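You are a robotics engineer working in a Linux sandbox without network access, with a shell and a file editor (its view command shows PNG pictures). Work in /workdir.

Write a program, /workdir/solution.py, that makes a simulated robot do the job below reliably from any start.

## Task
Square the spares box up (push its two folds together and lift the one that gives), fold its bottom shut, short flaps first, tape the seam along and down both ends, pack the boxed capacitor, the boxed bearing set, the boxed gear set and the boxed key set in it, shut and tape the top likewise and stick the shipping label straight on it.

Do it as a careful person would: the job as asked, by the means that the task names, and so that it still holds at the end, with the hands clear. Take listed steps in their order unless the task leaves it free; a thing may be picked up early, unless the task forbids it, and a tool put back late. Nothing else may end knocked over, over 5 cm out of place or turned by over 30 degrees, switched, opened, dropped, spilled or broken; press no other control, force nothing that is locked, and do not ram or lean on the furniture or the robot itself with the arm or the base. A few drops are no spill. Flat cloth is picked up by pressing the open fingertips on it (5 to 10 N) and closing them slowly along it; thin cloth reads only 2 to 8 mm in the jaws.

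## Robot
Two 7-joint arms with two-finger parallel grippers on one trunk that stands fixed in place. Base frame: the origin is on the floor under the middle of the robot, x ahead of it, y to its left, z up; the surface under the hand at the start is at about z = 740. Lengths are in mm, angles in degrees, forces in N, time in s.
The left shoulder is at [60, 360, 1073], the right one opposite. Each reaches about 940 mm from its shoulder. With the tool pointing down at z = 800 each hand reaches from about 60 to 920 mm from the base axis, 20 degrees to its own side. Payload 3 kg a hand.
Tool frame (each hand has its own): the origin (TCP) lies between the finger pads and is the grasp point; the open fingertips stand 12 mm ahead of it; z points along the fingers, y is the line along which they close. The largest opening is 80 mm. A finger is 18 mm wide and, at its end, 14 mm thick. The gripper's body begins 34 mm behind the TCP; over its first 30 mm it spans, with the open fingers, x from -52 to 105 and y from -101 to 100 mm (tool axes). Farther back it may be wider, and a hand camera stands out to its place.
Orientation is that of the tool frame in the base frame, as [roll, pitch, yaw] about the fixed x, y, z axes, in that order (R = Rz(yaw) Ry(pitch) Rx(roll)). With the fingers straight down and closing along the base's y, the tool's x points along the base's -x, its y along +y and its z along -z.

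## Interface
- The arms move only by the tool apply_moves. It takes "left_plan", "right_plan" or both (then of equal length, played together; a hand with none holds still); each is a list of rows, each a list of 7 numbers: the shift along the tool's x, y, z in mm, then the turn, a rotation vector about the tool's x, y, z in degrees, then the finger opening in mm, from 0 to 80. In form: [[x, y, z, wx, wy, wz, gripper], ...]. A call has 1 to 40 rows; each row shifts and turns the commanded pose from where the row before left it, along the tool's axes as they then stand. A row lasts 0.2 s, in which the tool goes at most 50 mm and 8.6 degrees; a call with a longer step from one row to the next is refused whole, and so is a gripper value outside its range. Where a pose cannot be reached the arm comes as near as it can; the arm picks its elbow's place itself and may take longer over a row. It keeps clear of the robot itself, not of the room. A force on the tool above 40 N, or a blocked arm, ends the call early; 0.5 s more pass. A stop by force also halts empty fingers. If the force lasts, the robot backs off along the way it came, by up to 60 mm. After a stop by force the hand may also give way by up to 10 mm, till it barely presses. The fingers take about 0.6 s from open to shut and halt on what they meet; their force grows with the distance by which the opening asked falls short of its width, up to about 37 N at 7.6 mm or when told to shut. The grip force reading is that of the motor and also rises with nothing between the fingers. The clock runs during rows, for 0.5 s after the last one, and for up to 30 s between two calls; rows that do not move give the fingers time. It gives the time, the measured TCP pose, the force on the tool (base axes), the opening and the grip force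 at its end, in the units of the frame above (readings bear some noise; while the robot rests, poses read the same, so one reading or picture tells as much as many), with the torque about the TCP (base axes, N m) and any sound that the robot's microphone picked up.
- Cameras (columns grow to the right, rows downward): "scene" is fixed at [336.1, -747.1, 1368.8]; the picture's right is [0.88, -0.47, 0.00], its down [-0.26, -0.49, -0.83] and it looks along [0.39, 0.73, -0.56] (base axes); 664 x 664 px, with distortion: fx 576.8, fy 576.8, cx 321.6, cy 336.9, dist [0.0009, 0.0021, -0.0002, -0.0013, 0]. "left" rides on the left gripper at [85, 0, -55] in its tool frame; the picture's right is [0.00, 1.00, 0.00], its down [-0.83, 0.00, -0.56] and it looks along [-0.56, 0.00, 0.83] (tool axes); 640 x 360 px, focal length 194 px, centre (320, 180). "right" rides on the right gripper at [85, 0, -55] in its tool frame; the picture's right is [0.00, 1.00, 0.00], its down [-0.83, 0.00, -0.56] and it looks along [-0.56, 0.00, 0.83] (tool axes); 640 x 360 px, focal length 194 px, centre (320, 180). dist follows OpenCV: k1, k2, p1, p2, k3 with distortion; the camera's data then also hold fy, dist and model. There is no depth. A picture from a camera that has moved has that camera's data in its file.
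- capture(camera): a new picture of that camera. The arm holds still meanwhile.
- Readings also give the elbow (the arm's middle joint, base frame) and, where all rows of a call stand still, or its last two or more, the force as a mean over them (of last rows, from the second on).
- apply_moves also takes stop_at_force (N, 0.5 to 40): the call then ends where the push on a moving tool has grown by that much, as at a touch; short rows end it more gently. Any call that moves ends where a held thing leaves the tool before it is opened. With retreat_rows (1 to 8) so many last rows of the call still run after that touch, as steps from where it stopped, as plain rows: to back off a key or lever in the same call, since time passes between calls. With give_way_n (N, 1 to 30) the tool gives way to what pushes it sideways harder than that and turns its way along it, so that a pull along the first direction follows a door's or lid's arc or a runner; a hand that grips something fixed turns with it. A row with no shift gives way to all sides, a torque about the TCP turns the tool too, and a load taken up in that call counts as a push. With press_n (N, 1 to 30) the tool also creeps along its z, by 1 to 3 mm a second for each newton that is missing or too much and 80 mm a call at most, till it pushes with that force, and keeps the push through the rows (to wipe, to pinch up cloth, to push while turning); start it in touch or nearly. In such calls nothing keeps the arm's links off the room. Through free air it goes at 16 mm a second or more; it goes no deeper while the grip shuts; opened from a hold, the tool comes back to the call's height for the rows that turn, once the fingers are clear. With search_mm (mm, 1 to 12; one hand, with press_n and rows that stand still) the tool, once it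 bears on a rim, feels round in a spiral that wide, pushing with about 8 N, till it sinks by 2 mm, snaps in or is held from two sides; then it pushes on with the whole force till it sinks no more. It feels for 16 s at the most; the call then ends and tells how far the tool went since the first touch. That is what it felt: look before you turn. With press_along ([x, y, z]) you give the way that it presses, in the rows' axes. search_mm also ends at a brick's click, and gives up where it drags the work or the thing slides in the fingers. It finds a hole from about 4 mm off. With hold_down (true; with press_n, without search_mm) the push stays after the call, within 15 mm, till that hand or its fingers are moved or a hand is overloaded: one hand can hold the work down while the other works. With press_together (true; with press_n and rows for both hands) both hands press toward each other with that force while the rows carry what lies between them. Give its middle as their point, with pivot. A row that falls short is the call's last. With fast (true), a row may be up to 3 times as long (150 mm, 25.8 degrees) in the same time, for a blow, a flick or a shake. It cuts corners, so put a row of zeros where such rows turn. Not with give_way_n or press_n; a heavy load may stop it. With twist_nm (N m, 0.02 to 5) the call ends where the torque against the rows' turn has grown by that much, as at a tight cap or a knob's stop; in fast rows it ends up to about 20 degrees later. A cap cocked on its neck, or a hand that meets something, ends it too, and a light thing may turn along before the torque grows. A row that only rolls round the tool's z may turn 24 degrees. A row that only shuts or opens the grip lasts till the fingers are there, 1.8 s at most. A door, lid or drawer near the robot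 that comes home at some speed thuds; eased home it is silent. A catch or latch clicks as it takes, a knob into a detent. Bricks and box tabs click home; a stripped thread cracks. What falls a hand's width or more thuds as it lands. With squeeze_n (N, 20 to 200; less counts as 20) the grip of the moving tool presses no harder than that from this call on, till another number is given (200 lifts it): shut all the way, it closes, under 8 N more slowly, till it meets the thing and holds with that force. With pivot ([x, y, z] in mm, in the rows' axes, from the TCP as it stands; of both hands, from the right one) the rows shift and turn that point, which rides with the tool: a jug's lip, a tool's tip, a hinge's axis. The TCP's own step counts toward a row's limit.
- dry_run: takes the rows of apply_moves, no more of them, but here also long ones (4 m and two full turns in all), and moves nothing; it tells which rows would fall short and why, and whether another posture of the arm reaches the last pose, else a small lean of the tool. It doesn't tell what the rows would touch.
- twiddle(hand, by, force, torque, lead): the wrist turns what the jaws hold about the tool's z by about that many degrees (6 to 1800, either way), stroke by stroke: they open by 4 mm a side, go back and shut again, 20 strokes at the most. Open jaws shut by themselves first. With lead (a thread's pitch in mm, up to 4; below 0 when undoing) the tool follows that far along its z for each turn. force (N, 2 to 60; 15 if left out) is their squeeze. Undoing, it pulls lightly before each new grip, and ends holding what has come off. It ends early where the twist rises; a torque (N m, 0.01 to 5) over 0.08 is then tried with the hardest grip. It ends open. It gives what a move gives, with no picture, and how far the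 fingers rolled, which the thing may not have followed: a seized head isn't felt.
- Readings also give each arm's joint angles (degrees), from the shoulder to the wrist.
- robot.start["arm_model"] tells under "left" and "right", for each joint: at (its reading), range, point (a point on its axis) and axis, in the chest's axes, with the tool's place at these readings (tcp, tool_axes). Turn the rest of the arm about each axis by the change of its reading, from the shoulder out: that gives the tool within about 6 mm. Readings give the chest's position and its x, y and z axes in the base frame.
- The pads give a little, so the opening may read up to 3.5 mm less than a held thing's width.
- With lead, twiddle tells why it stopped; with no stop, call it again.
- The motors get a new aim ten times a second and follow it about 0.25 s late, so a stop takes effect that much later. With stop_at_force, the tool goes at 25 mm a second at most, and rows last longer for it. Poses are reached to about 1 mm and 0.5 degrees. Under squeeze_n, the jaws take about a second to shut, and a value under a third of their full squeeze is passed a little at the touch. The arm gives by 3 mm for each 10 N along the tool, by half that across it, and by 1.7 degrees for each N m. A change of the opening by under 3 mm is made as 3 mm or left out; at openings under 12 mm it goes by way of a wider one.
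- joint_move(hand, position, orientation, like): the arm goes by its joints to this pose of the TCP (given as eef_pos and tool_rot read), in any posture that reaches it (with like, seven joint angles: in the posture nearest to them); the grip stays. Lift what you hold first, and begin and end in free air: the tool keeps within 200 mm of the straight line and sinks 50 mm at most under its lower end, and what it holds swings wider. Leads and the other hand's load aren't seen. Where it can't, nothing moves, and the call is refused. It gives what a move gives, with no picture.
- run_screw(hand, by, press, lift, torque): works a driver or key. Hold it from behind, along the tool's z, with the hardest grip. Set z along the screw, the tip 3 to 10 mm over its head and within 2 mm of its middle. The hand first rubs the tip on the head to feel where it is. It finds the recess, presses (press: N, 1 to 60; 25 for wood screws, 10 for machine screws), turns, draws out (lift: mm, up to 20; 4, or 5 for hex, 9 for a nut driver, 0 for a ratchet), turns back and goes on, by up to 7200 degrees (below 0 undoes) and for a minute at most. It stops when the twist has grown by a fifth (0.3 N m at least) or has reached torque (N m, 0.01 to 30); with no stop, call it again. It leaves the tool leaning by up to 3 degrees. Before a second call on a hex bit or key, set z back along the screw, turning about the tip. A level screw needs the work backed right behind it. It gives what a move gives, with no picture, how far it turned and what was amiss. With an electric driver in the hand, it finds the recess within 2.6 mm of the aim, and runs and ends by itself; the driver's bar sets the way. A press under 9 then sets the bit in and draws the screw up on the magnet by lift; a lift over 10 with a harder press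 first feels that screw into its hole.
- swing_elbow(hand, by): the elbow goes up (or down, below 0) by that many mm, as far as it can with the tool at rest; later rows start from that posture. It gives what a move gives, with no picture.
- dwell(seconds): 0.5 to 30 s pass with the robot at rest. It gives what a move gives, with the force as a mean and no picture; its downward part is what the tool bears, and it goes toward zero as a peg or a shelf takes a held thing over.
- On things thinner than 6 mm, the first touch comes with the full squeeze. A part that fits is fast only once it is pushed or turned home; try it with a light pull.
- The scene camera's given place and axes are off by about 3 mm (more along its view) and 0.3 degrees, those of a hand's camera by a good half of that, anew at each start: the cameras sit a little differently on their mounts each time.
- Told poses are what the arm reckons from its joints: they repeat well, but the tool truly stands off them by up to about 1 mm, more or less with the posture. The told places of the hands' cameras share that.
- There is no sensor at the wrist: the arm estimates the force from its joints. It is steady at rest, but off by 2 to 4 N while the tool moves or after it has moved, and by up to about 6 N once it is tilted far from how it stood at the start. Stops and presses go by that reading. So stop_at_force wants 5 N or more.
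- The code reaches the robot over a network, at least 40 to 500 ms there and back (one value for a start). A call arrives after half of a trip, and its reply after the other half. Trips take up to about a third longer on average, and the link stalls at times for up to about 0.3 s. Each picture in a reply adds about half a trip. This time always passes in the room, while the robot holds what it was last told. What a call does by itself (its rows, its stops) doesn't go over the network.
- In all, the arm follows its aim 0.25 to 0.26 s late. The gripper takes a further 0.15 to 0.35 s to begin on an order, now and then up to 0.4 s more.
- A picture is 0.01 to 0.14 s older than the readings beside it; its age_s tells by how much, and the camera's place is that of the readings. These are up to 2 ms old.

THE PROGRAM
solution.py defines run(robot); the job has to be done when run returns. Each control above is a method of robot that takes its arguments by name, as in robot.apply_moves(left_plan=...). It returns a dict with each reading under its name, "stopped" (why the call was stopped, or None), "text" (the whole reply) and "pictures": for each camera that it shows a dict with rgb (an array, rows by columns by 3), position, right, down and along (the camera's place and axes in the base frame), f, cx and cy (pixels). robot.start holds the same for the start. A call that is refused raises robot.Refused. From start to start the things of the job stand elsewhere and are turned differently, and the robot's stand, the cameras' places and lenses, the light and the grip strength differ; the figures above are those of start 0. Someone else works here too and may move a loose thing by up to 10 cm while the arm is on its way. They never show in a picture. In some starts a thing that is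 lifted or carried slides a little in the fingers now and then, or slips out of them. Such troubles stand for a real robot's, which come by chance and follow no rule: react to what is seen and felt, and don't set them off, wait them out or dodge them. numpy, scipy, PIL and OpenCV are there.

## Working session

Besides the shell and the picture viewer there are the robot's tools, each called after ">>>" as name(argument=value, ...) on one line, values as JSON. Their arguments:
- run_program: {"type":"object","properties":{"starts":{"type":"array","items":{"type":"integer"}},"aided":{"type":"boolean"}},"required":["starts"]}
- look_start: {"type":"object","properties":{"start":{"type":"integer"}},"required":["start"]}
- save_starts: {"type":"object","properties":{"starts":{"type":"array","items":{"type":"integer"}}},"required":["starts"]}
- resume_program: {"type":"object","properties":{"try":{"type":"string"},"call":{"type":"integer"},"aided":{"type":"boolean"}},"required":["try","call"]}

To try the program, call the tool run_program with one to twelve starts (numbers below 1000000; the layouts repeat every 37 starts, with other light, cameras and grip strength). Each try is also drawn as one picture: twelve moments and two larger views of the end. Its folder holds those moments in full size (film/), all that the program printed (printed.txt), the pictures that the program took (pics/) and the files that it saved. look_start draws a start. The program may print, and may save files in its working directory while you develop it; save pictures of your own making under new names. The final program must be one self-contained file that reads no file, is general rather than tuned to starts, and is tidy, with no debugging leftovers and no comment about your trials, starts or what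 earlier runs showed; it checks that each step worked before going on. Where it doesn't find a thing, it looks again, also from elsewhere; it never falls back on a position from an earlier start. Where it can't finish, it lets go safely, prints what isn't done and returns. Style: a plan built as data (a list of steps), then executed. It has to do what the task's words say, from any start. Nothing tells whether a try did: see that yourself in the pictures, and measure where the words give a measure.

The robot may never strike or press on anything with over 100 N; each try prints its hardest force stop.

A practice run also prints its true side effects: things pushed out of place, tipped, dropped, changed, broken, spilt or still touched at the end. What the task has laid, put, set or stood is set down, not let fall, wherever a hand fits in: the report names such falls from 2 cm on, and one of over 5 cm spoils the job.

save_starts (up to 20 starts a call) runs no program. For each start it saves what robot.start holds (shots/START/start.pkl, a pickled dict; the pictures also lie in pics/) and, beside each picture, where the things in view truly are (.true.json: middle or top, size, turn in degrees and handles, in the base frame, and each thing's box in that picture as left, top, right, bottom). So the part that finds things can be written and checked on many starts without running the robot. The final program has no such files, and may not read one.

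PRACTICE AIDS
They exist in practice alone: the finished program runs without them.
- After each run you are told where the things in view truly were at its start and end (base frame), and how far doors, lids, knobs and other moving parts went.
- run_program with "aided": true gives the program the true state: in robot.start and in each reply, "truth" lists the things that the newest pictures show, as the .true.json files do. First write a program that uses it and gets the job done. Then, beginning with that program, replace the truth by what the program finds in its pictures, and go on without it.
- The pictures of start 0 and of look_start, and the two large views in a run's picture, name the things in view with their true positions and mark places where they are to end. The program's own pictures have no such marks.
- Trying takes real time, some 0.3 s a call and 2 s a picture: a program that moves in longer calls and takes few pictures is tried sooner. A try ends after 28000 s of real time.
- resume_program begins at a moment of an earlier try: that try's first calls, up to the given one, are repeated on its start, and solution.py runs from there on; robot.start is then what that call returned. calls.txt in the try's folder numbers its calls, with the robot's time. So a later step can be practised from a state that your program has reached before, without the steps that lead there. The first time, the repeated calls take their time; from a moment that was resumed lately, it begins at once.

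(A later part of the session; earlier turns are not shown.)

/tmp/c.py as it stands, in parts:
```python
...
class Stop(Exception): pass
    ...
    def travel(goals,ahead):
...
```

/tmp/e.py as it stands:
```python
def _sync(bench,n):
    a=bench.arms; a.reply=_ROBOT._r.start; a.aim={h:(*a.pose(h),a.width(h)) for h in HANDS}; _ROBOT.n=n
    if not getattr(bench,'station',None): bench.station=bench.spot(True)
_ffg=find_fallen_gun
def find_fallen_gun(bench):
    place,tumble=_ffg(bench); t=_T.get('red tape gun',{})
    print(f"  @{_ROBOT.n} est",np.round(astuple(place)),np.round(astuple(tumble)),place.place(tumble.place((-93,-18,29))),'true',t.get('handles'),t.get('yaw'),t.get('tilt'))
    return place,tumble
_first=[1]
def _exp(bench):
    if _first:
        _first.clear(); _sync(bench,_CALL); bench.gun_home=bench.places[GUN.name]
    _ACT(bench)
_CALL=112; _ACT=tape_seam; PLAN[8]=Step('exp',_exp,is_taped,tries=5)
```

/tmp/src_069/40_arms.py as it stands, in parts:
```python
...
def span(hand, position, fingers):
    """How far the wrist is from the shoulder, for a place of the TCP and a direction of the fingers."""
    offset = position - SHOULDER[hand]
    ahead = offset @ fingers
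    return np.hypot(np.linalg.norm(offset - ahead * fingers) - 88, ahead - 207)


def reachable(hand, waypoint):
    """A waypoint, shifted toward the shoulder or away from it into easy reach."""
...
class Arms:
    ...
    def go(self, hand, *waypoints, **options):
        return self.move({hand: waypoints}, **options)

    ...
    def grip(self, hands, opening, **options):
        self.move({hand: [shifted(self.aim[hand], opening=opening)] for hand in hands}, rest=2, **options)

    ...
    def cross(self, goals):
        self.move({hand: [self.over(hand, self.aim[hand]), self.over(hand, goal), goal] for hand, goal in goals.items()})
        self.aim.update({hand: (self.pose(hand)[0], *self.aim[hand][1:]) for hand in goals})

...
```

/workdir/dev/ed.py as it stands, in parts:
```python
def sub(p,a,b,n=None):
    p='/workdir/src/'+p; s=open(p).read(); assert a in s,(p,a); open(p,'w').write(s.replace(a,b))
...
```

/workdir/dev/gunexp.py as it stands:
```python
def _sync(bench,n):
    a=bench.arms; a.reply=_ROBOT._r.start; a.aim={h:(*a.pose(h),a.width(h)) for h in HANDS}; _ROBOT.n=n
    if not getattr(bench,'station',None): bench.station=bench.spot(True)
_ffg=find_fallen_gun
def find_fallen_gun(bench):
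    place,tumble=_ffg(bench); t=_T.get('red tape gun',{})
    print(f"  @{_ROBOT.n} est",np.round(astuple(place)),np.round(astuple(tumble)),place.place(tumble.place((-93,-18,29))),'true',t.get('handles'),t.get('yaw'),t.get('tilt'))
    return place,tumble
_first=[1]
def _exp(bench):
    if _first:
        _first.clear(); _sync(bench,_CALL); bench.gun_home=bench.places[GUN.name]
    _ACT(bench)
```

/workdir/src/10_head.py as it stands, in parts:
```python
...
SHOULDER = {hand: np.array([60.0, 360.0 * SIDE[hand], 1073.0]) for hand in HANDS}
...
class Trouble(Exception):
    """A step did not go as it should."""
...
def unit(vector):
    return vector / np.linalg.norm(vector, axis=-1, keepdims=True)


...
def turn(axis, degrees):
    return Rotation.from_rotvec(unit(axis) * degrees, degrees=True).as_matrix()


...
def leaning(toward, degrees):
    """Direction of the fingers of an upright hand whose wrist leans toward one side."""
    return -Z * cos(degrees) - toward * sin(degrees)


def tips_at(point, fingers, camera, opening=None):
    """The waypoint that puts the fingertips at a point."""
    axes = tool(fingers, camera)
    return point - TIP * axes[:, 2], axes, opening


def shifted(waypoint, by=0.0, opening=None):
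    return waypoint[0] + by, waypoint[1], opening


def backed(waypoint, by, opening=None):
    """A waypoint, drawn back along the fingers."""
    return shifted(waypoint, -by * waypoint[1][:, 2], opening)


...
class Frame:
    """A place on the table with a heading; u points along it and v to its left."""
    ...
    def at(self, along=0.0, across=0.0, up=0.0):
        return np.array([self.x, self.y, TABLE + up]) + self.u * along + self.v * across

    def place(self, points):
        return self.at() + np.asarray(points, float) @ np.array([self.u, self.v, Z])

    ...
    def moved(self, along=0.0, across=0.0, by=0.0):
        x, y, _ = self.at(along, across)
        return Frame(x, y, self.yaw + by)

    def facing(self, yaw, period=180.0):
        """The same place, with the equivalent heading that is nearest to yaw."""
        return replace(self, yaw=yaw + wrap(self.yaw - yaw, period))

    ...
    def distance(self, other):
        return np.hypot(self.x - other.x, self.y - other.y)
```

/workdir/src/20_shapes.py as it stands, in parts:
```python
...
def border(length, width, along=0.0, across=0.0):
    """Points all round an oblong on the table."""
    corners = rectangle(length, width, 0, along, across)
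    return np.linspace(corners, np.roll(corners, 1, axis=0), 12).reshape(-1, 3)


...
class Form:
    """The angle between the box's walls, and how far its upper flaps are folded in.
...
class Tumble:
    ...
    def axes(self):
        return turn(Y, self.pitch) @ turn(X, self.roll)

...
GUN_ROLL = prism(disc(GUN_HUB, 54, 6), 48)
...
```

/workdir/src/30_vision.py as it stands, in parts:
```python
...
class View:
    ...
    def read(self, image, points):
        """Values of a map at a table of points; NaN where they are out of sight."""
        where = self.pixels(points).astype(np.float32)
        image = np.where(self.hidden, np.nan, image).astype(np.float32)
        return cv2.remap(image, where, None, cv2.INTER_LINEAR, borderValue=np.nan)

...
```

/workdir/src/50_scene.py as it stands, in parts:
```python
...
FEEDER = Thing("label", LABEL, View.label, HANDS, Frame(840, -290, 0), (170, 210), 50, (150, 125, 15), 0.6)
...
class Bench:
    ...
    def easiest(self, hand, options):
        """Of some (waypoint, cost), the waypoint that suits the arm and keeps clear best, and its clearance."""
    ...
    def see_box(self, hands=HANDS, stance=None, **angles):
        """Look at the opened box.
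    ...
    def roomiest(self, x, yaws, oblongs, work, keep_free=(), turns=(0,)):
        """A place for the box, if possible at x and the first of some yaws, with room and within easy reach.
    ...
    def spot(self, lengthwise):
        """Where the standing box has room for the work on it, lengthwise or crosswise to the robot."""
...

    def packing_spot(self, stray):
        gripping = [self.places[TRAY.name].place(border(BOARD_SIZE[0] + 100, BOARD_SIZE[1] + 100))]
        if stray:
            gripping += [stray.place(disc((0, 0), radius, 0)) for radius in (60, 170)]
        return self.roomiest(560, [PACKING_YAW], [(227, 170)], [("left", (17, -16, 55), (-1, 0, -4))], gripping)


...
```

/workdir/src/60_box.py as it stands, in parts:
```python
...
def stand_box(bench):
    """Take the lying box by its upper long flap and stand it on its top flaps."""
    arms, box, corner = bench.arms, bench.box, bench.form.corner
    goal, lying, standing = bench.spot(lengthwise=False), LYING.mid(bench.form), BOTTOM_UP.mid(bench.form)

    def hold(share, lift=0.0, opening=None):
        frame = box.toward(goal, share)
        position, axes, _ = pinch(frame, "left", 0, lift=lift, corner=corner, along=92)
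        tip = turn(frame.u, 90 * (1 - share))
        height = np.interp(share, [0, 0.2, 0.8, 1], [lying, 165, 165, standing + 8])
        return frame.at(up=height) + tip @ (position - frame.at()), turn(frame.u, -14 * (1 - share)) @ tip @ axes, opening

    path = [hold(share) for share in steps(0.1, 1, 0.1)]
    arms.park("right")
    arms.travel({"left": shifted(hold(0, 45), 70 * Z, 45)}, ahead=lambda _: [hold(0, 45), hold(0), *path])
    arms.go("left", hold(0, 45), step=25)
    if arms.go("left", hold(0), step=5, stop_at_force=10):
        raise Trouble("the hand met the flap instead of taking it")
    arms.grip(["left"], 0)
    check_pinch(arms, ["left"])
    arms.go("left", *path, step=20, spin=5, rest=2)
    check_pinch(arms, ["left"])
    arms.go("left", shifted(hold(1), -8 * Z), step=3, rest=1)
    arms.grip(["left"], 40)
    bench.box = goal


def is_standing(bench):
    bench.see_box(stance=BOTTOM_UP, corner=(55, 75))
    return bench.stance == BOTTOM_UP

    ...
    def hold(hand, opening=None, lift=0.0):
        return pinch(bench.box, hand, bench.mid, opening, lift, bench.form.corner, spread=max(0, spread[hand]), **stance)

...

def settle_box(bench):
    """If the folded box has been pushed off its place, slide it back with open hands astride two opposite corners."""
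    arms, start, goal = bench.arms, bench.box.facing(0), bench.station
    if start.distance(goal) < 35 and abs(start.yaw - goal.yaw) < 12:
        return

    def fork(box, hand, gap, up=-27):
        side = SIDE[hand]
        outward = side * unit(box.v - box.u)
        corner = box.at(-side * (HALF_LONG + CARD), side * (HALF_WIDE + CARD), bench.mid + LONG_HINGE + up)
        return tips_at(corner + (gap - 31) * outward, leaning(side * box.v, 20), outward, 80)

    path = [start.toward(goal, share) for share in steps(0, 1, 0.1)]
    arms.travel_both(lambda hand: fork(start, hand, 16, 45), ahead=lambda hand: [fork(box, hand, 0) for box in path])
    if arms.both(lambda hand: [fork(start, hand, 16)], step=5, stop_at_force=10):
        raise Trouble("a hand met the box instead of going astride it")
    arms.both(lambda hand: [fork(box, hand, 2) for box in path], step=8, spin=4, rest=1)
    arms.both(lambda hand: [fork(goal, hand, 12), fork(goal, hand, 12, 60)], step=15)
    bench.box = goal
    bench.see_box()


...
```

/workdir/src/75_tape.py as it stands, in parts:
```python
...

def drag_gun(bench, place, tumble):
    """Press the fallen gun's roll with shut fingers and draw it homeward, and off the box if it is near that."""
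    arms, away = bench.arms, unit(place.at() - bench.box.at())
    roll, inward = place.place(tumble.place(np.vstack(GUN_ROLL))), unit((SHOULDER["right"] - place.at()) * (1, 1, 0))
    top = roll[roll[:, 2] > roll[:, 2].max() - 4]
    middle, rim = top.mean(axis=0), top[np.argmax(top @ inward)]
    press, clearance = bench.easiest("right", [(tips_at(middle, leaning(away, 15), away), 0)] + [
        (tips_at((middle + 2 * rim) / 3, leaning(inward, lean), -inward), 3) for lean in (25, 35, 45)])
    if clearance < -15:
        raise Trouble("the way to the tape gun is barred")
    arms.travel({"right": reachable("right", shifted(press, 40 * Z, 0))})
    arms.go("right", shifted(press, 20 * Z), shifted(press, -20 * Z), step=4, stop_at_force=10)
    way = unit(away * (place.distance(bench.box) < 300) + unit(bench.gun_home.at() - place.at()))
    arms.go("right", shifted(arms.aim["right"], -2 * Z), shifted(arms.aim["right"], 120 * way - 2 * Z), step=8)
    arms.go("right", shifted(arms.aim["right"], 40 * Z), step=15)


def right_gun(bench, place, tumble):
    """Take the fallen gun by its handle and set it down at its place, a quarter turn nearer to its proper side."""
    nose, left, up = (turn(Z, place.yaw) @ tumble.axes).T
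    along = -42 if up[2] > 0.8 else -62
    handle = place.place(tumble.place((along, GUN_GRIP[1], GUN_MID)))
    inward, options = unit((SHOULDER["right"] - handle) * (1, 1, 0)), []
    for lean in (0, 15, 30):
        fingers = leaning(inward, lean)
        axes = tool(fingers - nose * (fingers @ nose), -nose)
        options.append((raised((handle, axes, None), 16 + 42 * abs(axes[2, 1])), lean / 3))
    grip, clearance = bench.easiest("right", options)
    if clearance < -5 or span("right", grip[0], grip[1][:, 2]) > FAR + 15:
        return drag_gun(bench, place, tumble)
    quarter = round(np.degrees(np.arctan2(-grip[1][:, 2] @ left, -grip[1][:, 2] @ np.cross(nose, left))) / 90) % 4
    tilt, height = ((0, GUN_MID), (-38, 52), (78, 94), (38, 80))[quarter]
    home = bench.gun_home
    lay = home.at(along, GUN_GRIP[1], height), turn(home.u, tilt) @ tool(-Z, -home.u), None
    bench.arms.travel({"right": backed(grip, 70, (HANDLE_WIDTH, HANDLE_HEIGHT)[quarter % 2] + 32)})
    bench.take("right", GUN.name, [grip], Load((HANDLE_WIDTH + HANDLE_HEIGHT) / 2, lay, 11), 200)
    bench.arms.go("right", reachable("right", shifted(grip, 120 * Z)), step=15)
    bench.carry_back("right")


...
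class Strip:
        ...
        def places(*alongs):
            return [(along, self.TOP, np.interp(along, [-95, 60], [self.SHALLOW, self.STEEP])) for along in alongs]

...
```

View /workdir/v/a.png

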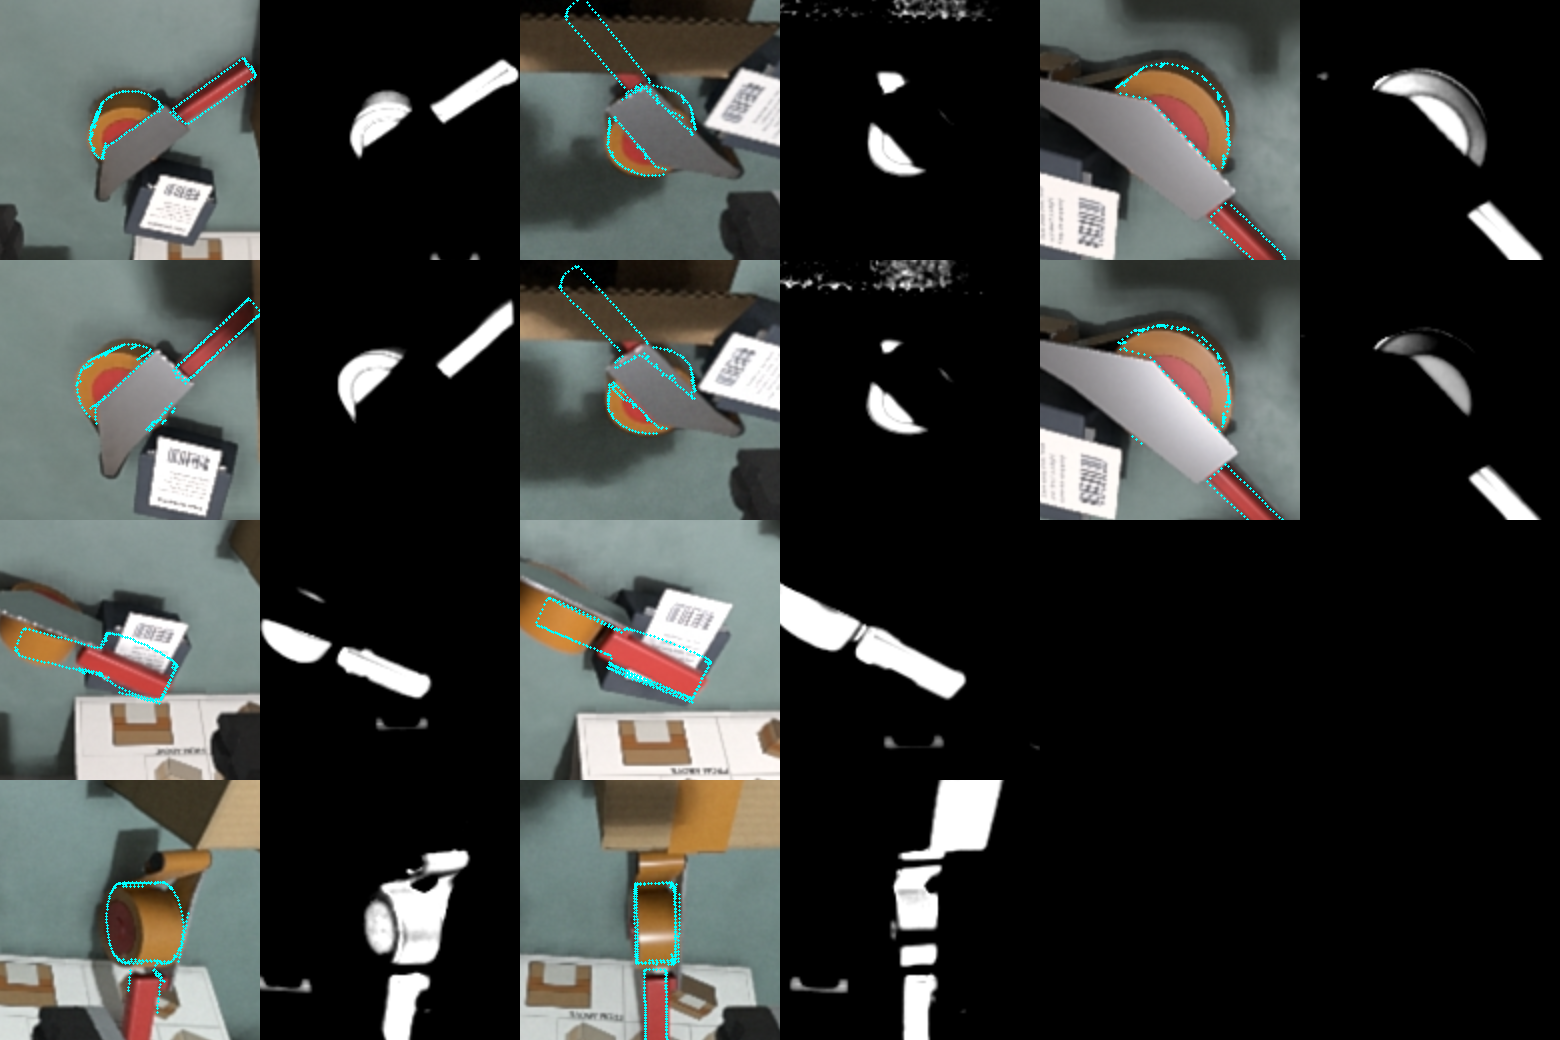

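```bash
cd /workdir; PYTHONPATH=dev python3 - <<'E'
from ed import *
sub('60_box.py','''def settle_box(bench):
    """If the folded box has been pushed off its place, slide it back with open hands astride two opposite corners."""
    arms, start, goal = bench.arms, bench.box.facing(0), bench.station
    if start.distance(goal) < 35 and abs(start.yaw - goal.yaw) < 12:
        return
''','''def shove_box(bench, goal):
    """Slide the folded box to a place, unless it is about there, with open hands astride two opposite corners."""
    arms, start = bench.arms, bench.box.facing(0)
    if start.distance(goal) < 35 and abs(start.yaw - goal.yaw) < 12:
        return False
''')
sub('60_box.py','''    bench.box = goal
    bench.see_box()


def turn_over''','''    bench.box = goal
    bench.see_box()
    return True


def turn_over''')
sub('75_tape.py',"settle_box(bench)","shove_box(bench, bench.station)")
sub('50_scene.py','''    def packing_spot(self, stray):''','''    def spot_aside(self, point):
        """Where the folded box lets the right arm reach out to a point."""
        x, y, _ = SHOULDER["right"] - point
        lane = Frame(*point[:2], np.degrees(np.arctan2(y, x)))
        work = [("left", (-110, 75, 150), (0, -1, -3)), ("right", (110, -75, 150), (0, 1, -3))]
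        return self.roomiest(520, [0, -10, 10], [(227, 170)], work, [lane.place(border(440, width, 90)) for width in (80, 240)])

    def packing_spot(self, stray):''')
s=open('src/75_tape.py').read()
a,b=s.index('def drag_gun'),s.index('def right_gun')
s=s[:a]+'''def drag_gun(bench, place, tumble):
    """Press the fallen gun's roll with shut fingers and draw it toward easy reach, off the box and the feeder."""
    arms, away = bench.arms, unit(place.at() - bench.box.at())
    roll, inward = place.place(tumble.place(np.vstack(GUN_ROLL))), unit((SHOULDER["right"] - place.at()) * (1, 1, 0))
    top = roll[roll[:, 2] > roll[:, 2].max() - 4]
    middle, rim = top.mean(axis=0), top[np.argmax(top @ inward)]
    press, clearance = bench.easiest("right", [(tips_at(middle, leaning(away, 15), away), 0)] + [
        (tips_at((middle + 2 * rim) / 3, leaning(inward, lean), -inward), 3) for lean in (25, 35, 45, 55)])
    if clearance < 0 and shove_box(bench, bench.spot_aside(middle)):
        return
    if clearance < -15:
        raise Trouble("the way to the tape gun is barred")

    def comfort(spot):
        return (min(spot.distance(bench.box), 330) + min(spot.distance(bench.places[FEEDER.name]), 200)
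                - 2 * max(span("right", spot.at(up=50), -Z) - 620, 0) - 0.3 * spot.distance(bench.gun_home))

    way = max((replace(place, yaw=yaw).moved(120) for yaw in range(0, 360, 15)), key=comfort).at() - place.at()
    arms.travel({"right": reachable("right", shifted(press, 40 * Z, 0))})
    with suppress(Refusal):
        arms.go("right", shifted(press, 20 * Z), shifted(press, -20 * Z), step=4, stop_at_force=10)
    arms.go("right", shifted(arms.aim["right"], 0.03 * way - 2 * Z), shifted(arms.aim["right"], way - 2 * Z), step=8)
    arms.go("right", shifted(arms.aim["right"], 40 * Z), step=15)


'''+s[b:]
open('src/75_tape.py','w').write(s)
E
grep -n "settle_box" src/*.py dev/*.py; (cat dev/gunexp.py; echo "_CALL=117; _ACT=tape_seam; PLAN[8]=Step('exp',_exp,is_taped,tries=5)"; cat <<'E'
_s0=_sync
def _sync(bench,n): _s0(bench,n); bench.form=Form(90,90,55,55)
E
) > /tmp/e.py; dev/build.sh dev 10 5 075_start56 8 /tmp/e.py
```

```text
resume 075_start56 call 93
```

>>> resume_program(try="075_start56", call=117, aided=true)

```text
start 56: the program ran to its end; ended at 1565 s after 533 calls; force stops 0; side effects: none; picture: runs/076_start56/film.png
truly, at the start (base frame, mm): spares box middle [604.0, -53.0, 742.0], turned -108.0 degrees; boxed capacitor middle [739.0, 405.0, 767.0], turned 145.0 degrees; spares box inside top [562.0, -39.0, 818.0], turned -108.0 degrees; boxed bearing set middle [656.0, 464.0, 766.0], turned 150.0 degrees; boxed gear set middle [681.0, 318.0, 769.0], turned 140.0 degrees; boxed key set middle [593.0, 368.0, 765.0], turned 156.0 degrees; shipping label middle [837.0, -269.0, 815.0], turned -90.0 degrees; picking board middle [668.0, 386.0, 746.0], turned 148.0 degrees; spares box back wall middle [558.0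, -196.0, 751.0], turned to 178.0 degrees (shut 90.0, open 0.0); spares box back top flap middle [643.0, -223.0, 751.0], turned to 0.0 degrees (shut 90.0, open 0.0); spares box right wall middle [548.0, -229.0, 744.0], turned to 2.0 degrees (shut 90.0, open 0.0); spares box right top flap middle [629.0, -255.0, 744.0], turned to -0.0 degrees (shut 90.0, open 0.0); spares box front top flap middle [689.0, -80.0, 742.0], turned to 0.0 degrees (shut 90.0, open 0.0); spares box back bottom flap middle [474.0, -169.0, 751.0], turned to 0.0 degrees (shut 90.0, open 0.0); spares box left wall middle [615.0, -19.0, 748.0], turned to 2.0 degrees (shut 90.0, open 0.0); spares box left top flap middle [696.0, -45.0, 748.0], turned to 0.0 degrees (shut 90.0, open 0.0)
truly, at the end (base frame, mm): spares box middle [502.0, 54.0, 866.0], turned 2.0 degrees; boxed capacitor middle [739.0, 405.0, 767.0], turned 145.0 degrees; spares box inside top [499.0, 131.0, 911.0], turned 2.0 degrees; boxed bearing set middle [656.0, 464.0, 766.0], turned 150.0 degrees; boxed gear set middle [681.0, 318.0, 769.0], turned 140.0 degrees; boxed key set middle [593.0, 368.0, 765.0], turned 156.0 degrees; shipping label middle [837.0, -269.0, 815.0], turned -90.0 degrees; spares box left bottom flap middle [426.0, 129.0, 915.0], turned to 87.4 degrees (shut 90.0, open 0.0); spares box left wall middle [388.0, 127.0, 866.0], turned to 89.6 degrees (shut 90.0, open 0.0); spares box back bottom flap middle [498.0, 178.0, 941.0], turned to 51.6 degrees (shut 90.0, open 0.0); spares box front bottom flap middle [501.0, 85.0, 940.0], turned to 52.4 degrees (shut 90.0, open 0.0); spares box back wall middle [497.0, 208.0, 866.0], turned to 90.4 degrees (shut 90.0, open 0.0); spares box right bottom flap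 middle [573.0, 134.0, 915.0], turned to 87.3 degrees (shut 90.0, open 0.0); spares box left top flap middle [388.0, 127.0, 782.0], turned to 0.0 degrees (shut 90.0, open 0.0); spares box front top flap middle [502.0, 54.0, 778.0], turned to 0.0 degrees (shut 90.0, open 0.0); spares box right wall middle [611.0, 135.0, 866.0], turned to 89.6 degrees (shut 90.0, open 0.0)
truly, parts that move: spares box back wall turns from 90 (shut) to 0 (open) degrees: 178 at the start, 45.5 to 178 on the way, 90.4 at the end; spares box back top flap turns from 90 (shut) to 0 (open) degrees: 0 at the start, 0 to 3.8 on the way, 0.9 at the end; spares box right wall turns from 90 (shut) to 0 (open) degrees: 2 at the start, 2 to 134.5 on the way, 89.6 at the end; spares box right top flap turns from 90 (shut) to 0 (open) degrees: -0 at the start, -1 to -0 on the way, -1 at the end; spares box front top flap turns from 90 (shut) to 0 (open) degrees: 0 at the start, 0 to 5.6 on the way, 0 at the end; spares box back bottom flap turns from 90 (shut) to 0 (open) degrees: 0 at the start, -7 to 89.9 on the way, 51.6 at the end; spares box left wall turns from 90 (shut) to 0 (open) degrees: 2 at the start, 2 to 134.5 on the way, 89.6 at the end; spares box left top flap turns from 90 (shut) to 0 (open) degrees: 0 at the start, 0 to 0 on the way, 0 at the end
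, 799.0]] -170.0 90
  @261 est [ 806. -105.  191.] [-94. -11.  -0.] [935.6 -81.3 797. ] true [[942.0, -84.0, 798.0]] -169.0 90
  @275 est [ 807. -105.  192.] [-94. -11.   0.] [936.  -79.6 796.7] true [[942.0, -82.0, 797.0]] -168.0 90
  @288 est [ 808. -105.  193.] [-95. -12.  -0.] [936.6 -77.6 795.8] true [[943.0, -80.0, 796.0]] -167.0 90
  @301 est [ 809. -105.  193.] [-95. -12.  -0.] [937. -76. 795.] true [[943.0, -78.0, 796.0]] -166.0 90
  @315 est [ 809. -105.  194.] [-95. -13.   0.] [936.9 -73.8 794.1] true [[943.0, -76.0, 795.0]] -166.0 90
  @328 est [ 810. -106.  195.] [-95. -13.  -0.] [937.5 -71.9 793.1] true [[944.0, -74.0, 794.0]] -165.0 90
  @342 est [ 811. -105.  196.] [-95. -13.  -0.] [937.9 -70.8 792.9] true [[944.0, -73.0, 793.0]] -164.0 90
exp: the tape gun does not come to lie on its side
  @365 est [ 812. -105.  196.] [-96. -13.   0.] [938.6 -70.2 792.2] true [[945.0, -72.0, 793.0]] -164.0 90
  @382 est [ 812. -106.  197.] [-94. -14.  -0.] [938.4 -67.9 791.1] true [[945.0, -70.0, 792.0]] -163.0 90
  @399 est [ 814. -106.  198.] [-94. -14.   0.] [939.3 -65.7 790.5] true [[946.0, -68.0, 792.0]] -162.0 90
  @416 est [ 815. -106.  199.] [-95. -14.  -0.] [939.7 -64.7 790.3] true [[946.0, -66.0, 791.0]] -161.0 90
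  @433 est [ 816. -105.  200.] [-95. -15.  -0.] [939.8 -60.8 788.2] true [[946.0, -63.0, 789.0]] -160.0 90
  @449 est [ 818. -103.  203.] [-94. -17.  -0.] [939.1 -52.7 782.5] true [[944.0, -55.0, 784.0]] -157.0 90
  @466 est [ 818. -103.  209.] [-96. -22.   0.] [933.  -41.8 773.1] true [[940.0, -43.0, 772.0]] -152.0 90
  @482 est [ 826. -103.  219.] [-94. -16.  -0.] [928.2 -20.2 785.4] true [[941.0, -30.0, 772.0]] -147.0 90
exp: the tape gun does not come to lie on its side
  @506 est [ 818. -102.  209.] [-96. -22.   0.] [933.1 -41.7 773.4] true [[941.0, -42.0, 772.0]] -152.0 90
  @522 est [827. -99. 221.] [-95. -14.  -0.] [927.5 -13.9 789.8] true [[943.0, -27.0, 772.0]] -147.0 90
  @539 est [ 820. -101.  207.] [-95. -22.   2.] [936.4 -42.1 774.6] true [[942.0, -42.0, 772.0]] -153.0 90
  @561 est [ 825. -100.  220.] [-96. -14.  -0.] [927.  -15.8 789.8] true [[943.0, -29.0, 772.0]] -148.0 90
  @578 est [820. -98. 206.] [-94. -22.  -0.] [936.8 -41.6 772.8] true [[943.0, -43.0, 772.0]] -154.0 90
  @595 est [820. -96. 201.] [-93. -22.  -0.] [941.1 -48.5 772.6] true [[944.0, -52.0, 772.0]] -158.0 90
exp: the tape gun is not to be seen
exp: the tape gun is not to be seen
FAILED 8@93 exp t1565 e[-2.  2.7 0.4] [91 90 53 56]/89.6 [87 87 52 52]
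```

```bash
cd /workdir; head -14 runs/076_start56/printed.txt | cut -c1-170; grep -E "^[0-9]+ |>>" runs/076_start56/log.txt | grep -v capture | sed -n '1,75p' | sed 's/| l [^|]*//' | cut -c1-200
```

```text
  @127 est [911. -18. 144.] [-98.  24.  -0.] [996.7 -83.2 872.5] true [[999.0, -87.0, 873.0]] 144.0 90
  @146 est [912. -19. 144.] [-97.  24.  -0.] [997.2 -83.9 873. ] true [[999.0, -87.0, 873.0]] 144.0 90
  @160 est [865. -52. 151.] [-98.  10.  -0.] [ 970.2 -114.4  845.3] true [[972.0, -117.0, 844.0]] 152.0 90
  @174 est [838. -65. 164.] [119.  39.   0.] [ 943.1 -111.2  863. ] true [[942.0, -106.0, 873.0]] 152.0 90
  @187 est [846. -50. 152.] [-97.  23.   1.] [ 940.8 -102.4  872.2] true [[943.0, -105.0, 873.0]] 152.0 90
  @201 est [ 816. -100.  166.] [-96.  -5.   0.] [ 942.8 -132.6  812.4] true [[946.0, -137.0, 812.0]] 167.0 90
  @214 est [ 805. -104.  184.] [-95.  -9.  -0.] [936.4 -95.8 802.3] true [[942.0, -99.0, 803.0]] -175.0 90
  @227 est [ 805. -105.  187.] [-95. -10.   0.] [935.7 -89.7 800.5] true [[941.0, -92.0, 801.0]] -172.0 90
exp: the tape gun does not come to lie on its side
  @248 est [ 805. -104.  190.] [-95. -11.  -0.] [935.3 -83.7 798.2] true [[941.0, -86.0, 799.0]] -170.0 90
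  @261 est [ 806. -105.  191.] [-94. -11.  -0.] [935.6 -81.3 797. ] true [[942.0, -84.0, 798.0]] -169.0 90
  @275 est [ 807. -105.  192.] [-94. -11.   0.] [936.  -79.6 796.7] true [[942.0, -82.0, 797.0]] -168.0 90
  @288 est [ 808. -105.  193.] [-95. -12.  -0.] [936.6 -77.6 795.8] true [[943.0, -80.0, 796.0]] -167.0 90
  @301 est [ 809. -105.  193.] [-95. -12.  -0.] [937. -76. 795.] true [[943.0, -78.0, 796.0]] -166.0 90
118 t260.5 apply_moves cross:765<travel:787<peer:806 | r [ 468.8 -289.6 1149.8] F[-0.4 -0.4 -0.4] w80.0
121 t262.8 apply_moves cross:765<travel:787<peer:806 | r [ 600.9 -369.6 1150.9] F[0.  0.3 0.3] w80.0
124 t266.8 apply_moves cross:765<travel:787<peer:806 | r [ 779.7 -187.5 1088.6] F[ 0.2 -0.4  1.9] w80.0
127 t278.5 apply_moves cross:765<travel:787<park:801 | r [ 779.9 -187.6 1088.2] F[ 1.1 -1.   0.7] w80.0
128 t282.0 apply_moves cross:765<travel:787<travel_both:798 | r [701.1 -99.3 972.5] F[-0.4 -0.9  0.8] w80.0
129 t285.6 apply_moves shove_box:1320<drag_gun:1503<right_gun:1532 | r [700.6 -99.2 900.4] F[ 0.5 -0.6  2. ] w80.0
130 t293.4 apply_moves shove_box:1322<drag_gun:1503<right_gun:1532 | r [592.9  71.8 900.2] F[ 1.8 -3.2 -0.6] w80.0
131 t295.4 apply_moves shove_box:1323<drag_gun:1503<right_gun:1532 | r [599.7  65.3 986.1] F[-0.1 -0.7  1.2] w80.0
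132 t296.5 apply_moves rise:749<travel:785<peer:806 | r [ 599.4   65.7 1058.9] F[-1. -1.  0.] w80.0
133 t298.2 joint_move swing:754<travel:786<peer:806 | r [ 599.4   65.8 1058.9] F[-0.4 -0.5  0.7] w80.0
134 t300.6 apply_moves cross:765<travel:787<peer:806 | r [ 473.9    9.2 1108.8] F[ 0.3 -1.   1.3] w80.0
137 t304.6 apply_moves cross:765<travel:787<peer:806 | r [ 471.1 -289.9 1150. ] F[-0.3 -0.7  0.1] w80.0
140 t306.9 apply_moves cross:765<travel:787<peer:806 | r [ 599.9 -370.1 1150. ] F[ 0.4 -0.5  0.5] w80.0
143 t310.8 apply_moves cross:765<travel:787<peer:806 | r [ 780.  -186.6 1090.1] F[-1.2 -0.3  1.3] w80.0
146 t321.9 apply_moves cross:765<travel:787<park:801 | r [ 780.1 -186.6 1089.9] F[-0.3 -0.6  0.4] w80.0
147 t325.3 joint_move swing:754<travel:786<drag_gun:1513 | r [ 887.1  -79.8 1060.5] F[ 0.7 -1.9  1.6] w80.0
148 t327.4 apply_moves cross:765<travel:787<drag_gun:1513 | r [886.7 -10.1 898. ] F[ 1.1 -1.3  1.1] w0.0
149 t331.1 apply_moves drag_gun:1515<right_gun:1532<return_gun:1553 | r [904.9  -2.2 859.4] F[ 0.2 -1.8  1.8] w0.0 STOP stopped in row 15 (right hand): the force on the tool changed by as much as was 
      >> stopped in row 15 (right hand): the force on the tool changed by as much as was asked; the commanded pose now lies on the row's line, as far along as the tool got
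150 t334.9 apply_moves drag_gun:1516<right_gun:1532<return_gun:1553 | r [787.1 -34.  858.6] F[ 0.9 -0.7  0. ] w0.0
151 t336.1 apply_moves drag_gun:1517<right_gun:1532<return_gun:1553 | r [787.6 -33.7 898.6] F[ 0.9 -1.9 -0.5] w0.0
152 t337.6 apply_moves rise:749<travel:785<peer:806 | r [ 788.6  -33.  1060.9] F[ 1.  -1.4  1. ] w0.0
153 t341.8 joint_move swing:754<travel:786<peer:806 | r [ 470.  -359.4 1149.5] F[ 1.8 -0.2  1.6] w0.0
154 t345.2 apply_moves cross:765<travel:787<peer:806 | r [ 469.7 -290.6 1150.6] F[ 0.7 -1.3  0.6] w80.0
157 t349.0 apply_moves cross:765<travel:787<peer:806 | r [ 793.1 -249.2 1089.8] F[-1.1 -1.2  0.3] w80.0
160 t359.8 apply_moves cross:765<travel:787<park:801 | r [ 792.7 -248.7 1090.2] F[-0.3 -0.4 -0.1] w80.0
161 t364.7 apply_moves cross:765<travel:787<drag_gun:1513 | r [854.6 -33.3 901.1] F[-0.3 -2.5  2.2] w0.0
162 t368.2 apply_moves drag_gun:1515<right_gun:1532<return_gun:1553 | r [855.7 -34.6 860.9] F[ 1.  -0.7  2.7] w0.0 STOP stopped in row 15 (right hand): the force on the tool changed by as much as was 
      >> stopped in row 15 (right hand): the force on the tool changed by as much as was asked; the commanded pose now lies on the row's line, as far along as the tool got
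163 t372.1 apply_moves drag_gun:1516<right_gun:1532<return_gun:1553 | r [740.4 -66.3 858.3] F[ 0.3 -0.2 -0.2] w0.0
164 t373.3 apply_moves drag_gun:1517<right_gun:1532<return_gun:1553 | r [739.7 -65.5 898.1] F[-0.1 -1.8 -1.1] w0.0
165 t374.9 apply_moves rise:749<travel:785<peer:806 | r [ 740.2  -66.  1059.7] F[-0.6 -1.   0.2] w0.0
166 t378.5 joint_move swing:754<travel:786<peer:806 | r [ 740.3  -65.7 1059.4] F[0.6 0.8 0.3] w0.0
167 t383.1 joint_move swing:754<travel:786<peer:806 | r [ 470.2 -360.3 1149.8] F[0.6 0.8 1. ] w0.0
168 t384.5 apply_moves cross:765<travel:787<peer:806 | r [ 469.6 -289.2 1150.1] F[-1.  -1.4 -0.8] w79.7
171 t388.5 apply_moves cross:765<travel:787<peer:806 | r [ 785.1 -209.2 1090.4] F[-0.3 -0.2  1.3] w79.7
174 t398.8 apply_moves cross:765<travel:787<park:801 | r [ 785.2 -208.9 1090.3] F[-0.2 -0.5  0.4] w79.7
175 t403.6 apply_moves cross:765<travel:787<drag_gun:1513 | r [822.9 -62.7 907.5] F[-0.2  0.4  2.8] w0.0
176 t407.3 apply_moves drag_gun:1515<right_gun:1532<return_gun:1553 | r [822.7 -64.  859.7] F[-0.3 -0.4  2.4] w0.0 STOP stopped in row 16 (right hand): the force on the tool changed by as much as was 
      >> stopped in row 16 (right hand): the force on the tool changed by as much as was asked; the commanded pose now lies on the row's line, as far along as the tool got
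177 t411.2 apply_moves drag_gun:1516<right_gun:1532<return_gun:1553 | r [706.  -96.4 858.5] F[1.  0.5 1.3] w0.0
178 t412.6 apply_moves drag_gun:1517<right_gun:1532<return_gun:1553 | r [706.1 -95.9 898.2] F[-0.5 -0.8 -0.3] w0.0
179 t414.0 apply_moves rise:749<travel:785<peer:806 | r [ 707.6  -94.5 1060.5] F[-0.8 -0.3  0.3] w0.0
180 t418.7 joint_move swing:754<travel:786<peer:806 | r [ 470.1 -360.2 1149.9] F[0.9 1.  0.4] w0.0
181 t422.1 apply_moves cross:765<travel:787<peer:806 | r [ 469.7 -290.3 1150.3] F[-1.5 -2.2  0.8] w80.0
184 t426.1 apply_moves cross:765<travel:787<peer:806 | r [ 785.9 -208.5 1089.7] F[ 0.6 -0.7  2.2] w80.0
187 t436.2 apply_moves cross:765<travel:787<park:801 | r [ 785.5 -208.  1090.4] F[-1.2 -0.8 -0.6] w80.0
188 t441.1 apply_moves cross:765<travel:787<drag_gun:1513 | r [838.  -31.8 901.8] F[-0.4  0.2  0.6] w0.0
189 t444.6 apply_moves drag_gun:1515<right_gun:1532<return_gun:1553 | r [840.5 -31.9 860.5] F[-0.1 -0.5  0.9] w0.0 STOP stopped in row 14 (right hand): the force on the tool changed by as much as was 
      >> stopped in row 14 (right hand): the force on the tool changed by as much as was asked; the commanded pose now lies on the row's line, as far along as the tool got
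190 t448.4 apply_moves drag_gun:1516<right_gun:1532<return_gun:1553 | r [735.9 -92.1 858.2] F[ 2.2 -0.5  1.5] w0.0
191 t449.6 apply_moves drag_gun:1517<right_gun:1532<return_gun:1553 | r [735.8 -91.6 898.5] F[-0.2 -1.4  0.7] w0.0
192 t451.1 apply_moves rise:749<travel:785<peer:806 | r [ 735.7  -91.8 1059.7] F[ 0.3 -0.4  0.6] w0.0
193 t455.7 joint_move swing:754<travel:786<peer:806 | r [ 470.  -360.1 1150.2] F[ 0.8 -0.9  0. ] w0.0
194 t459.1 apply_moves cross:765<travel:787<peer:806 | r [ 470.3 -290.7 1150.1] F[ 0.4 -0.3 -0.1] w80.0
197 t462.2 joint_move swing:754<travel:786<peer:806 | r [ 469.9 -290.7 1150.1] F[-0.5 -0.5 -0.2] w80.0
198 t465.6 apply_moves cross:765<travel:787<peer:806 | r [ 794.1 -265.8 1089.1] F[-0.8 -1.   0.1] w80.0
201 t475.9 apply_moves cross:765<travel:787<park:801 | r [ 794.8 -265.3 1089.6] F[-1.   0.4  1.3] w80.0
202 t480.5 apply_moves cross:765<travel:787<drag_gun:1513 | r [814.4 -83.3 904.2] F[-1.  -1.2  1.3] w0.0
203 t483.8 apply_moves drag_gun:1515<right_gun:1532<return_gun:1553 | r [813.6 -83.5 864.1] F[0.9 0.  3.8] w0.0 STOP stopped in row 14 (right hand): the force on the tool changed by as much as was ask
      >> stopped in row 14 (right hand): the force on the tool changed by as much as was asked; the commanded pose now lies on the row's line, as far along as the tool got
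204 t487.6 apply_moves drag_gun:1516<right_gun:1532<return_gun:1553 | r [ 697.6 -115.8  862.1] F[ 1.3 -1.1  1.6] w0.0
205 t488.9 apply_moves drag_gun:1517<right_gun:1532<return_gun:1553 | r [ 697.8 -116.3  902. ] F[0.2 0.4 1.4] w0.0
206 t490.3 apply_moves rise:749<travel:785<peer:806 | r [ 697.9 -116.4 1059.7] F[ 1.2 -1.1  1.2] w0.0
207 t495.1 joint_move swing:754<travel:786<peer:806 | r [ 470.2 -360.  1150.1] F[ 0.6  0.1 -0.1] w0.0
208 t498.5 apply_moves cross:765<travel:787<peer:806 | r [ 470.1 -290.6 1149.9] F[-0.8 -2.4  1.6] w80.0
211 t502.5 apply_moves cross:765<travel:787<peer:806 | r [ 790.5 -238.6 1089.7] F[ 1.3 -0.9 -0.1] w80.0
214 t512.5 apply_moves cross:765<travel:787<park:801 | r [ 790.4 -238.5 1089.9] F[-0.4 -0.6  1.1] w80.0
215 t517.1 apply_moves cross:765<travel:787<drag_gun:1513 | r [785.8 -87.2 901.1] F[ 0.4 -0.3  1.4] w0.0
216 t520.0 apply_moves drag_gun:1515<right_gun:1532<return_gun:1553 | r [786.2 -86.7 869.4] F[-0.7 -1.3  2.4] w0.0 STOP stopped in row 11 (right hand): the force on the tool changed by as much as was 
      >> stopped in row 11 (right hand): the force on the tool changed by as much as was asked; the commanded pose now lies on the row's line, as far along as the tool got
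217 t523.8 apply_moves drag_gun:1516<right_gun:1532<return_gun:1553 | r [ 670.3 -118.1  866.6] F[1.4 0.5 2.2] w0.0
218 t525.0 apply_moves drag_gun:1517<right_gun:1532<return_gun:1553 | r [ 671.  -119.   905.8] F[-1.6  0.6  1.5] w0.0
219 t526.4 apply_moves rise:749<travel:785<peer:806 | r [ 670.5 -119.1 1058.4] F[0.3 0.4 1.7] w0.0
220 t531.2 joint_move swing:754<travel:786<peer:806 | r [ 469.6 -360.1 1149.7] F[ 0.8 -0.2 -0.5] w0.0
```

View /workdir/runs/076_start56/film.png

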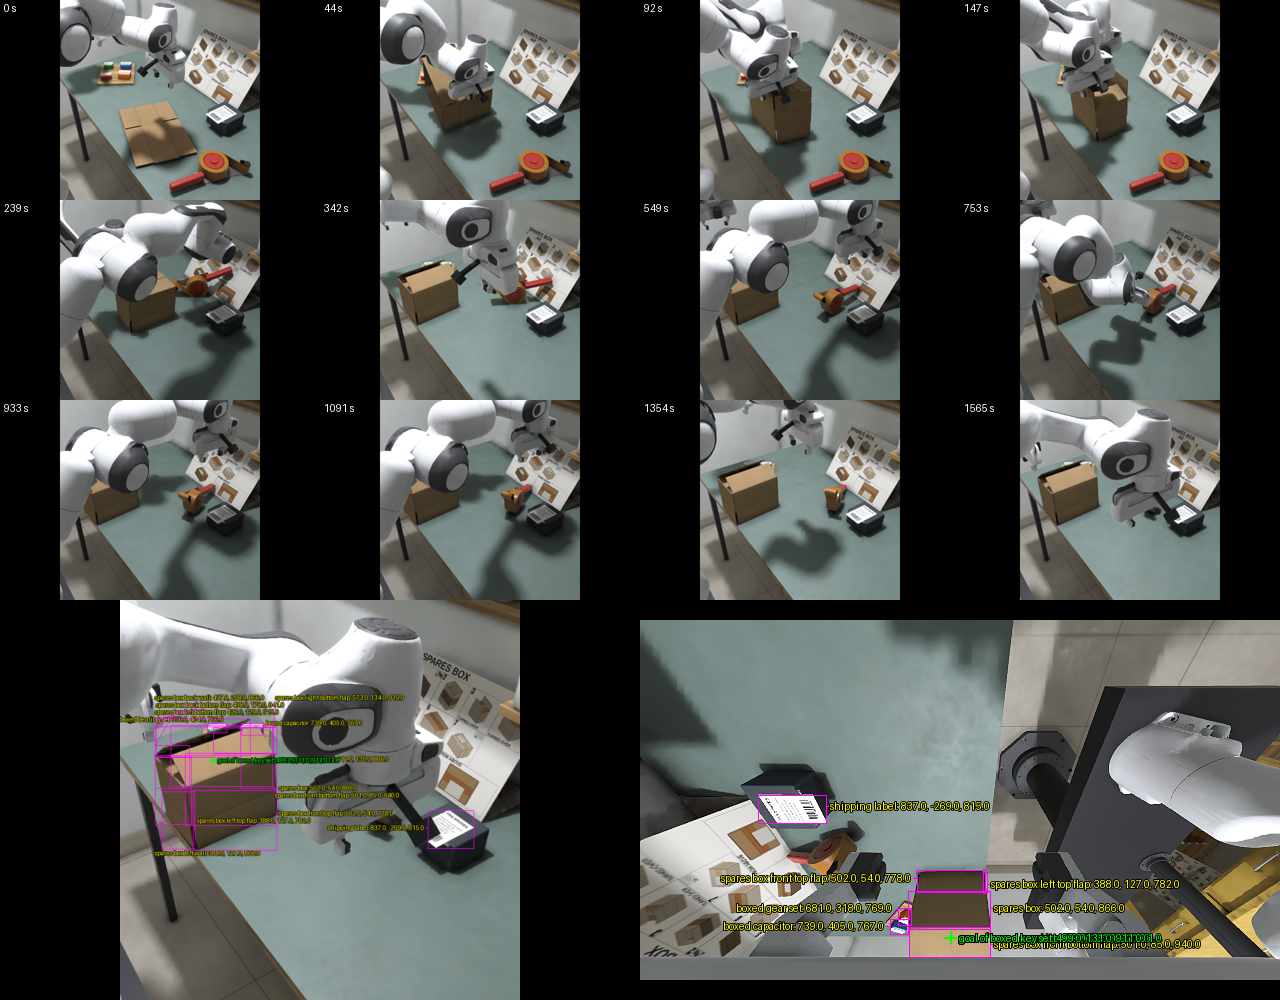

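```bash
cd /workdir; PYTHONPATH=dev python3 - <<'E'
s=open('src/75_tape.py').read()
a,b=s.index('def drag_gun'),s.index('def right_gun')
s=s[:a]+'''def roll_holds(bench, place, tumble):
    """Ways to get hold of the fallen gun's roll, with their costs: shut fingers on its top, or open ones astride it."""
    roll, face = place.place(tumble.place(np.vstack(GUN_ROLL))), turn(Z, place.yaw) @ tumble.axes[:, 2]
    away, inward = unit(place.at() - bench.box.at()), unit((SHOULDER["right"] - place.at()) * (1, 1, 0))
    top = roll[roll[:, 2] > roll[:, 2].max() - 4]
    middle, rim = top.mean(axis=0), top[np.argmax(top @ inward)]
    holds = [(tips_at(middle, leaning(away, 15), away, 0), 0)]
    holds += [(tips_at((middle + 2 * rim) / 3, leaning(inward, lean), -inward, 0), 3) for lean in (25, 35, 45, 55)]
    if abs(face[2]) < 0.4:
        near = unit(np.cross(face, Z) * (np.cross(face, Z) @ inward))
        holds += [(backed(tips_at(roll.mean(axis=0), leaning(near, lean), -near), 30, 80), lean - 45) for lean in (0, 15)]
    return holds


def drag_gun(bench, place, tumble):
    """Draw the fallen gun toward easy reach, off the box and the feeder. If the box bars the way, it goes aside first."""
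    def comfort(spot):
        return (min(spot.distance(bench.box), 330) + min(spot.distance(bench.places[FEEDER.name]), 200)
                - 2 * max(span("right", spot.at(up=50), -Z) - 560, 0) - 0.3 * spot.distance(bench.gun_home))

    arms, (hold, clearance) = bench.arms, bench.easiest("right", roll_holds(bench, place, tumble))
    if clearance < 0 and shove_box(bench, bench.spot_aside(place.at())):
        return
    if clearance < -15:
        raise Trouble("the way to the tape gun is barred")
    way = max((replace(place, yaw=yaw).moved(130) for yaw in range(0, 360, 15)), key=comfort).at() - place.at()
    astride = hold[2] > 0
    arms.travel({"right": reachable("right", shifted(hold, 50 * Z, hold[2]))})
    with suppress(Refusal):
        arms.go("right", shifted(hold, 25 * Z), shifted(hold, 0 if astride else -20 * Z), step=4, stop_at_force=10)
    if astride:
        arms.grip(["right"], 0, squeeze_n=200)
    start = shifted(arms.aim["right"], (5 if astride else -4) * Z)
    arms.go("right", shifted(start, 0.03 * way), shifted(start, way), step=8)
    arms.grip(["right"], hold[2])
    arms.go("right", shifted(start, way + 50 * Z), step=15)


'''+s[b:]
open('src/75_tape.py','w').write(s)
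E
dev/build.sh dev 10 5 075_start56 8 /tmp/e.py
```

```text
resume 075_start56 call 93
```

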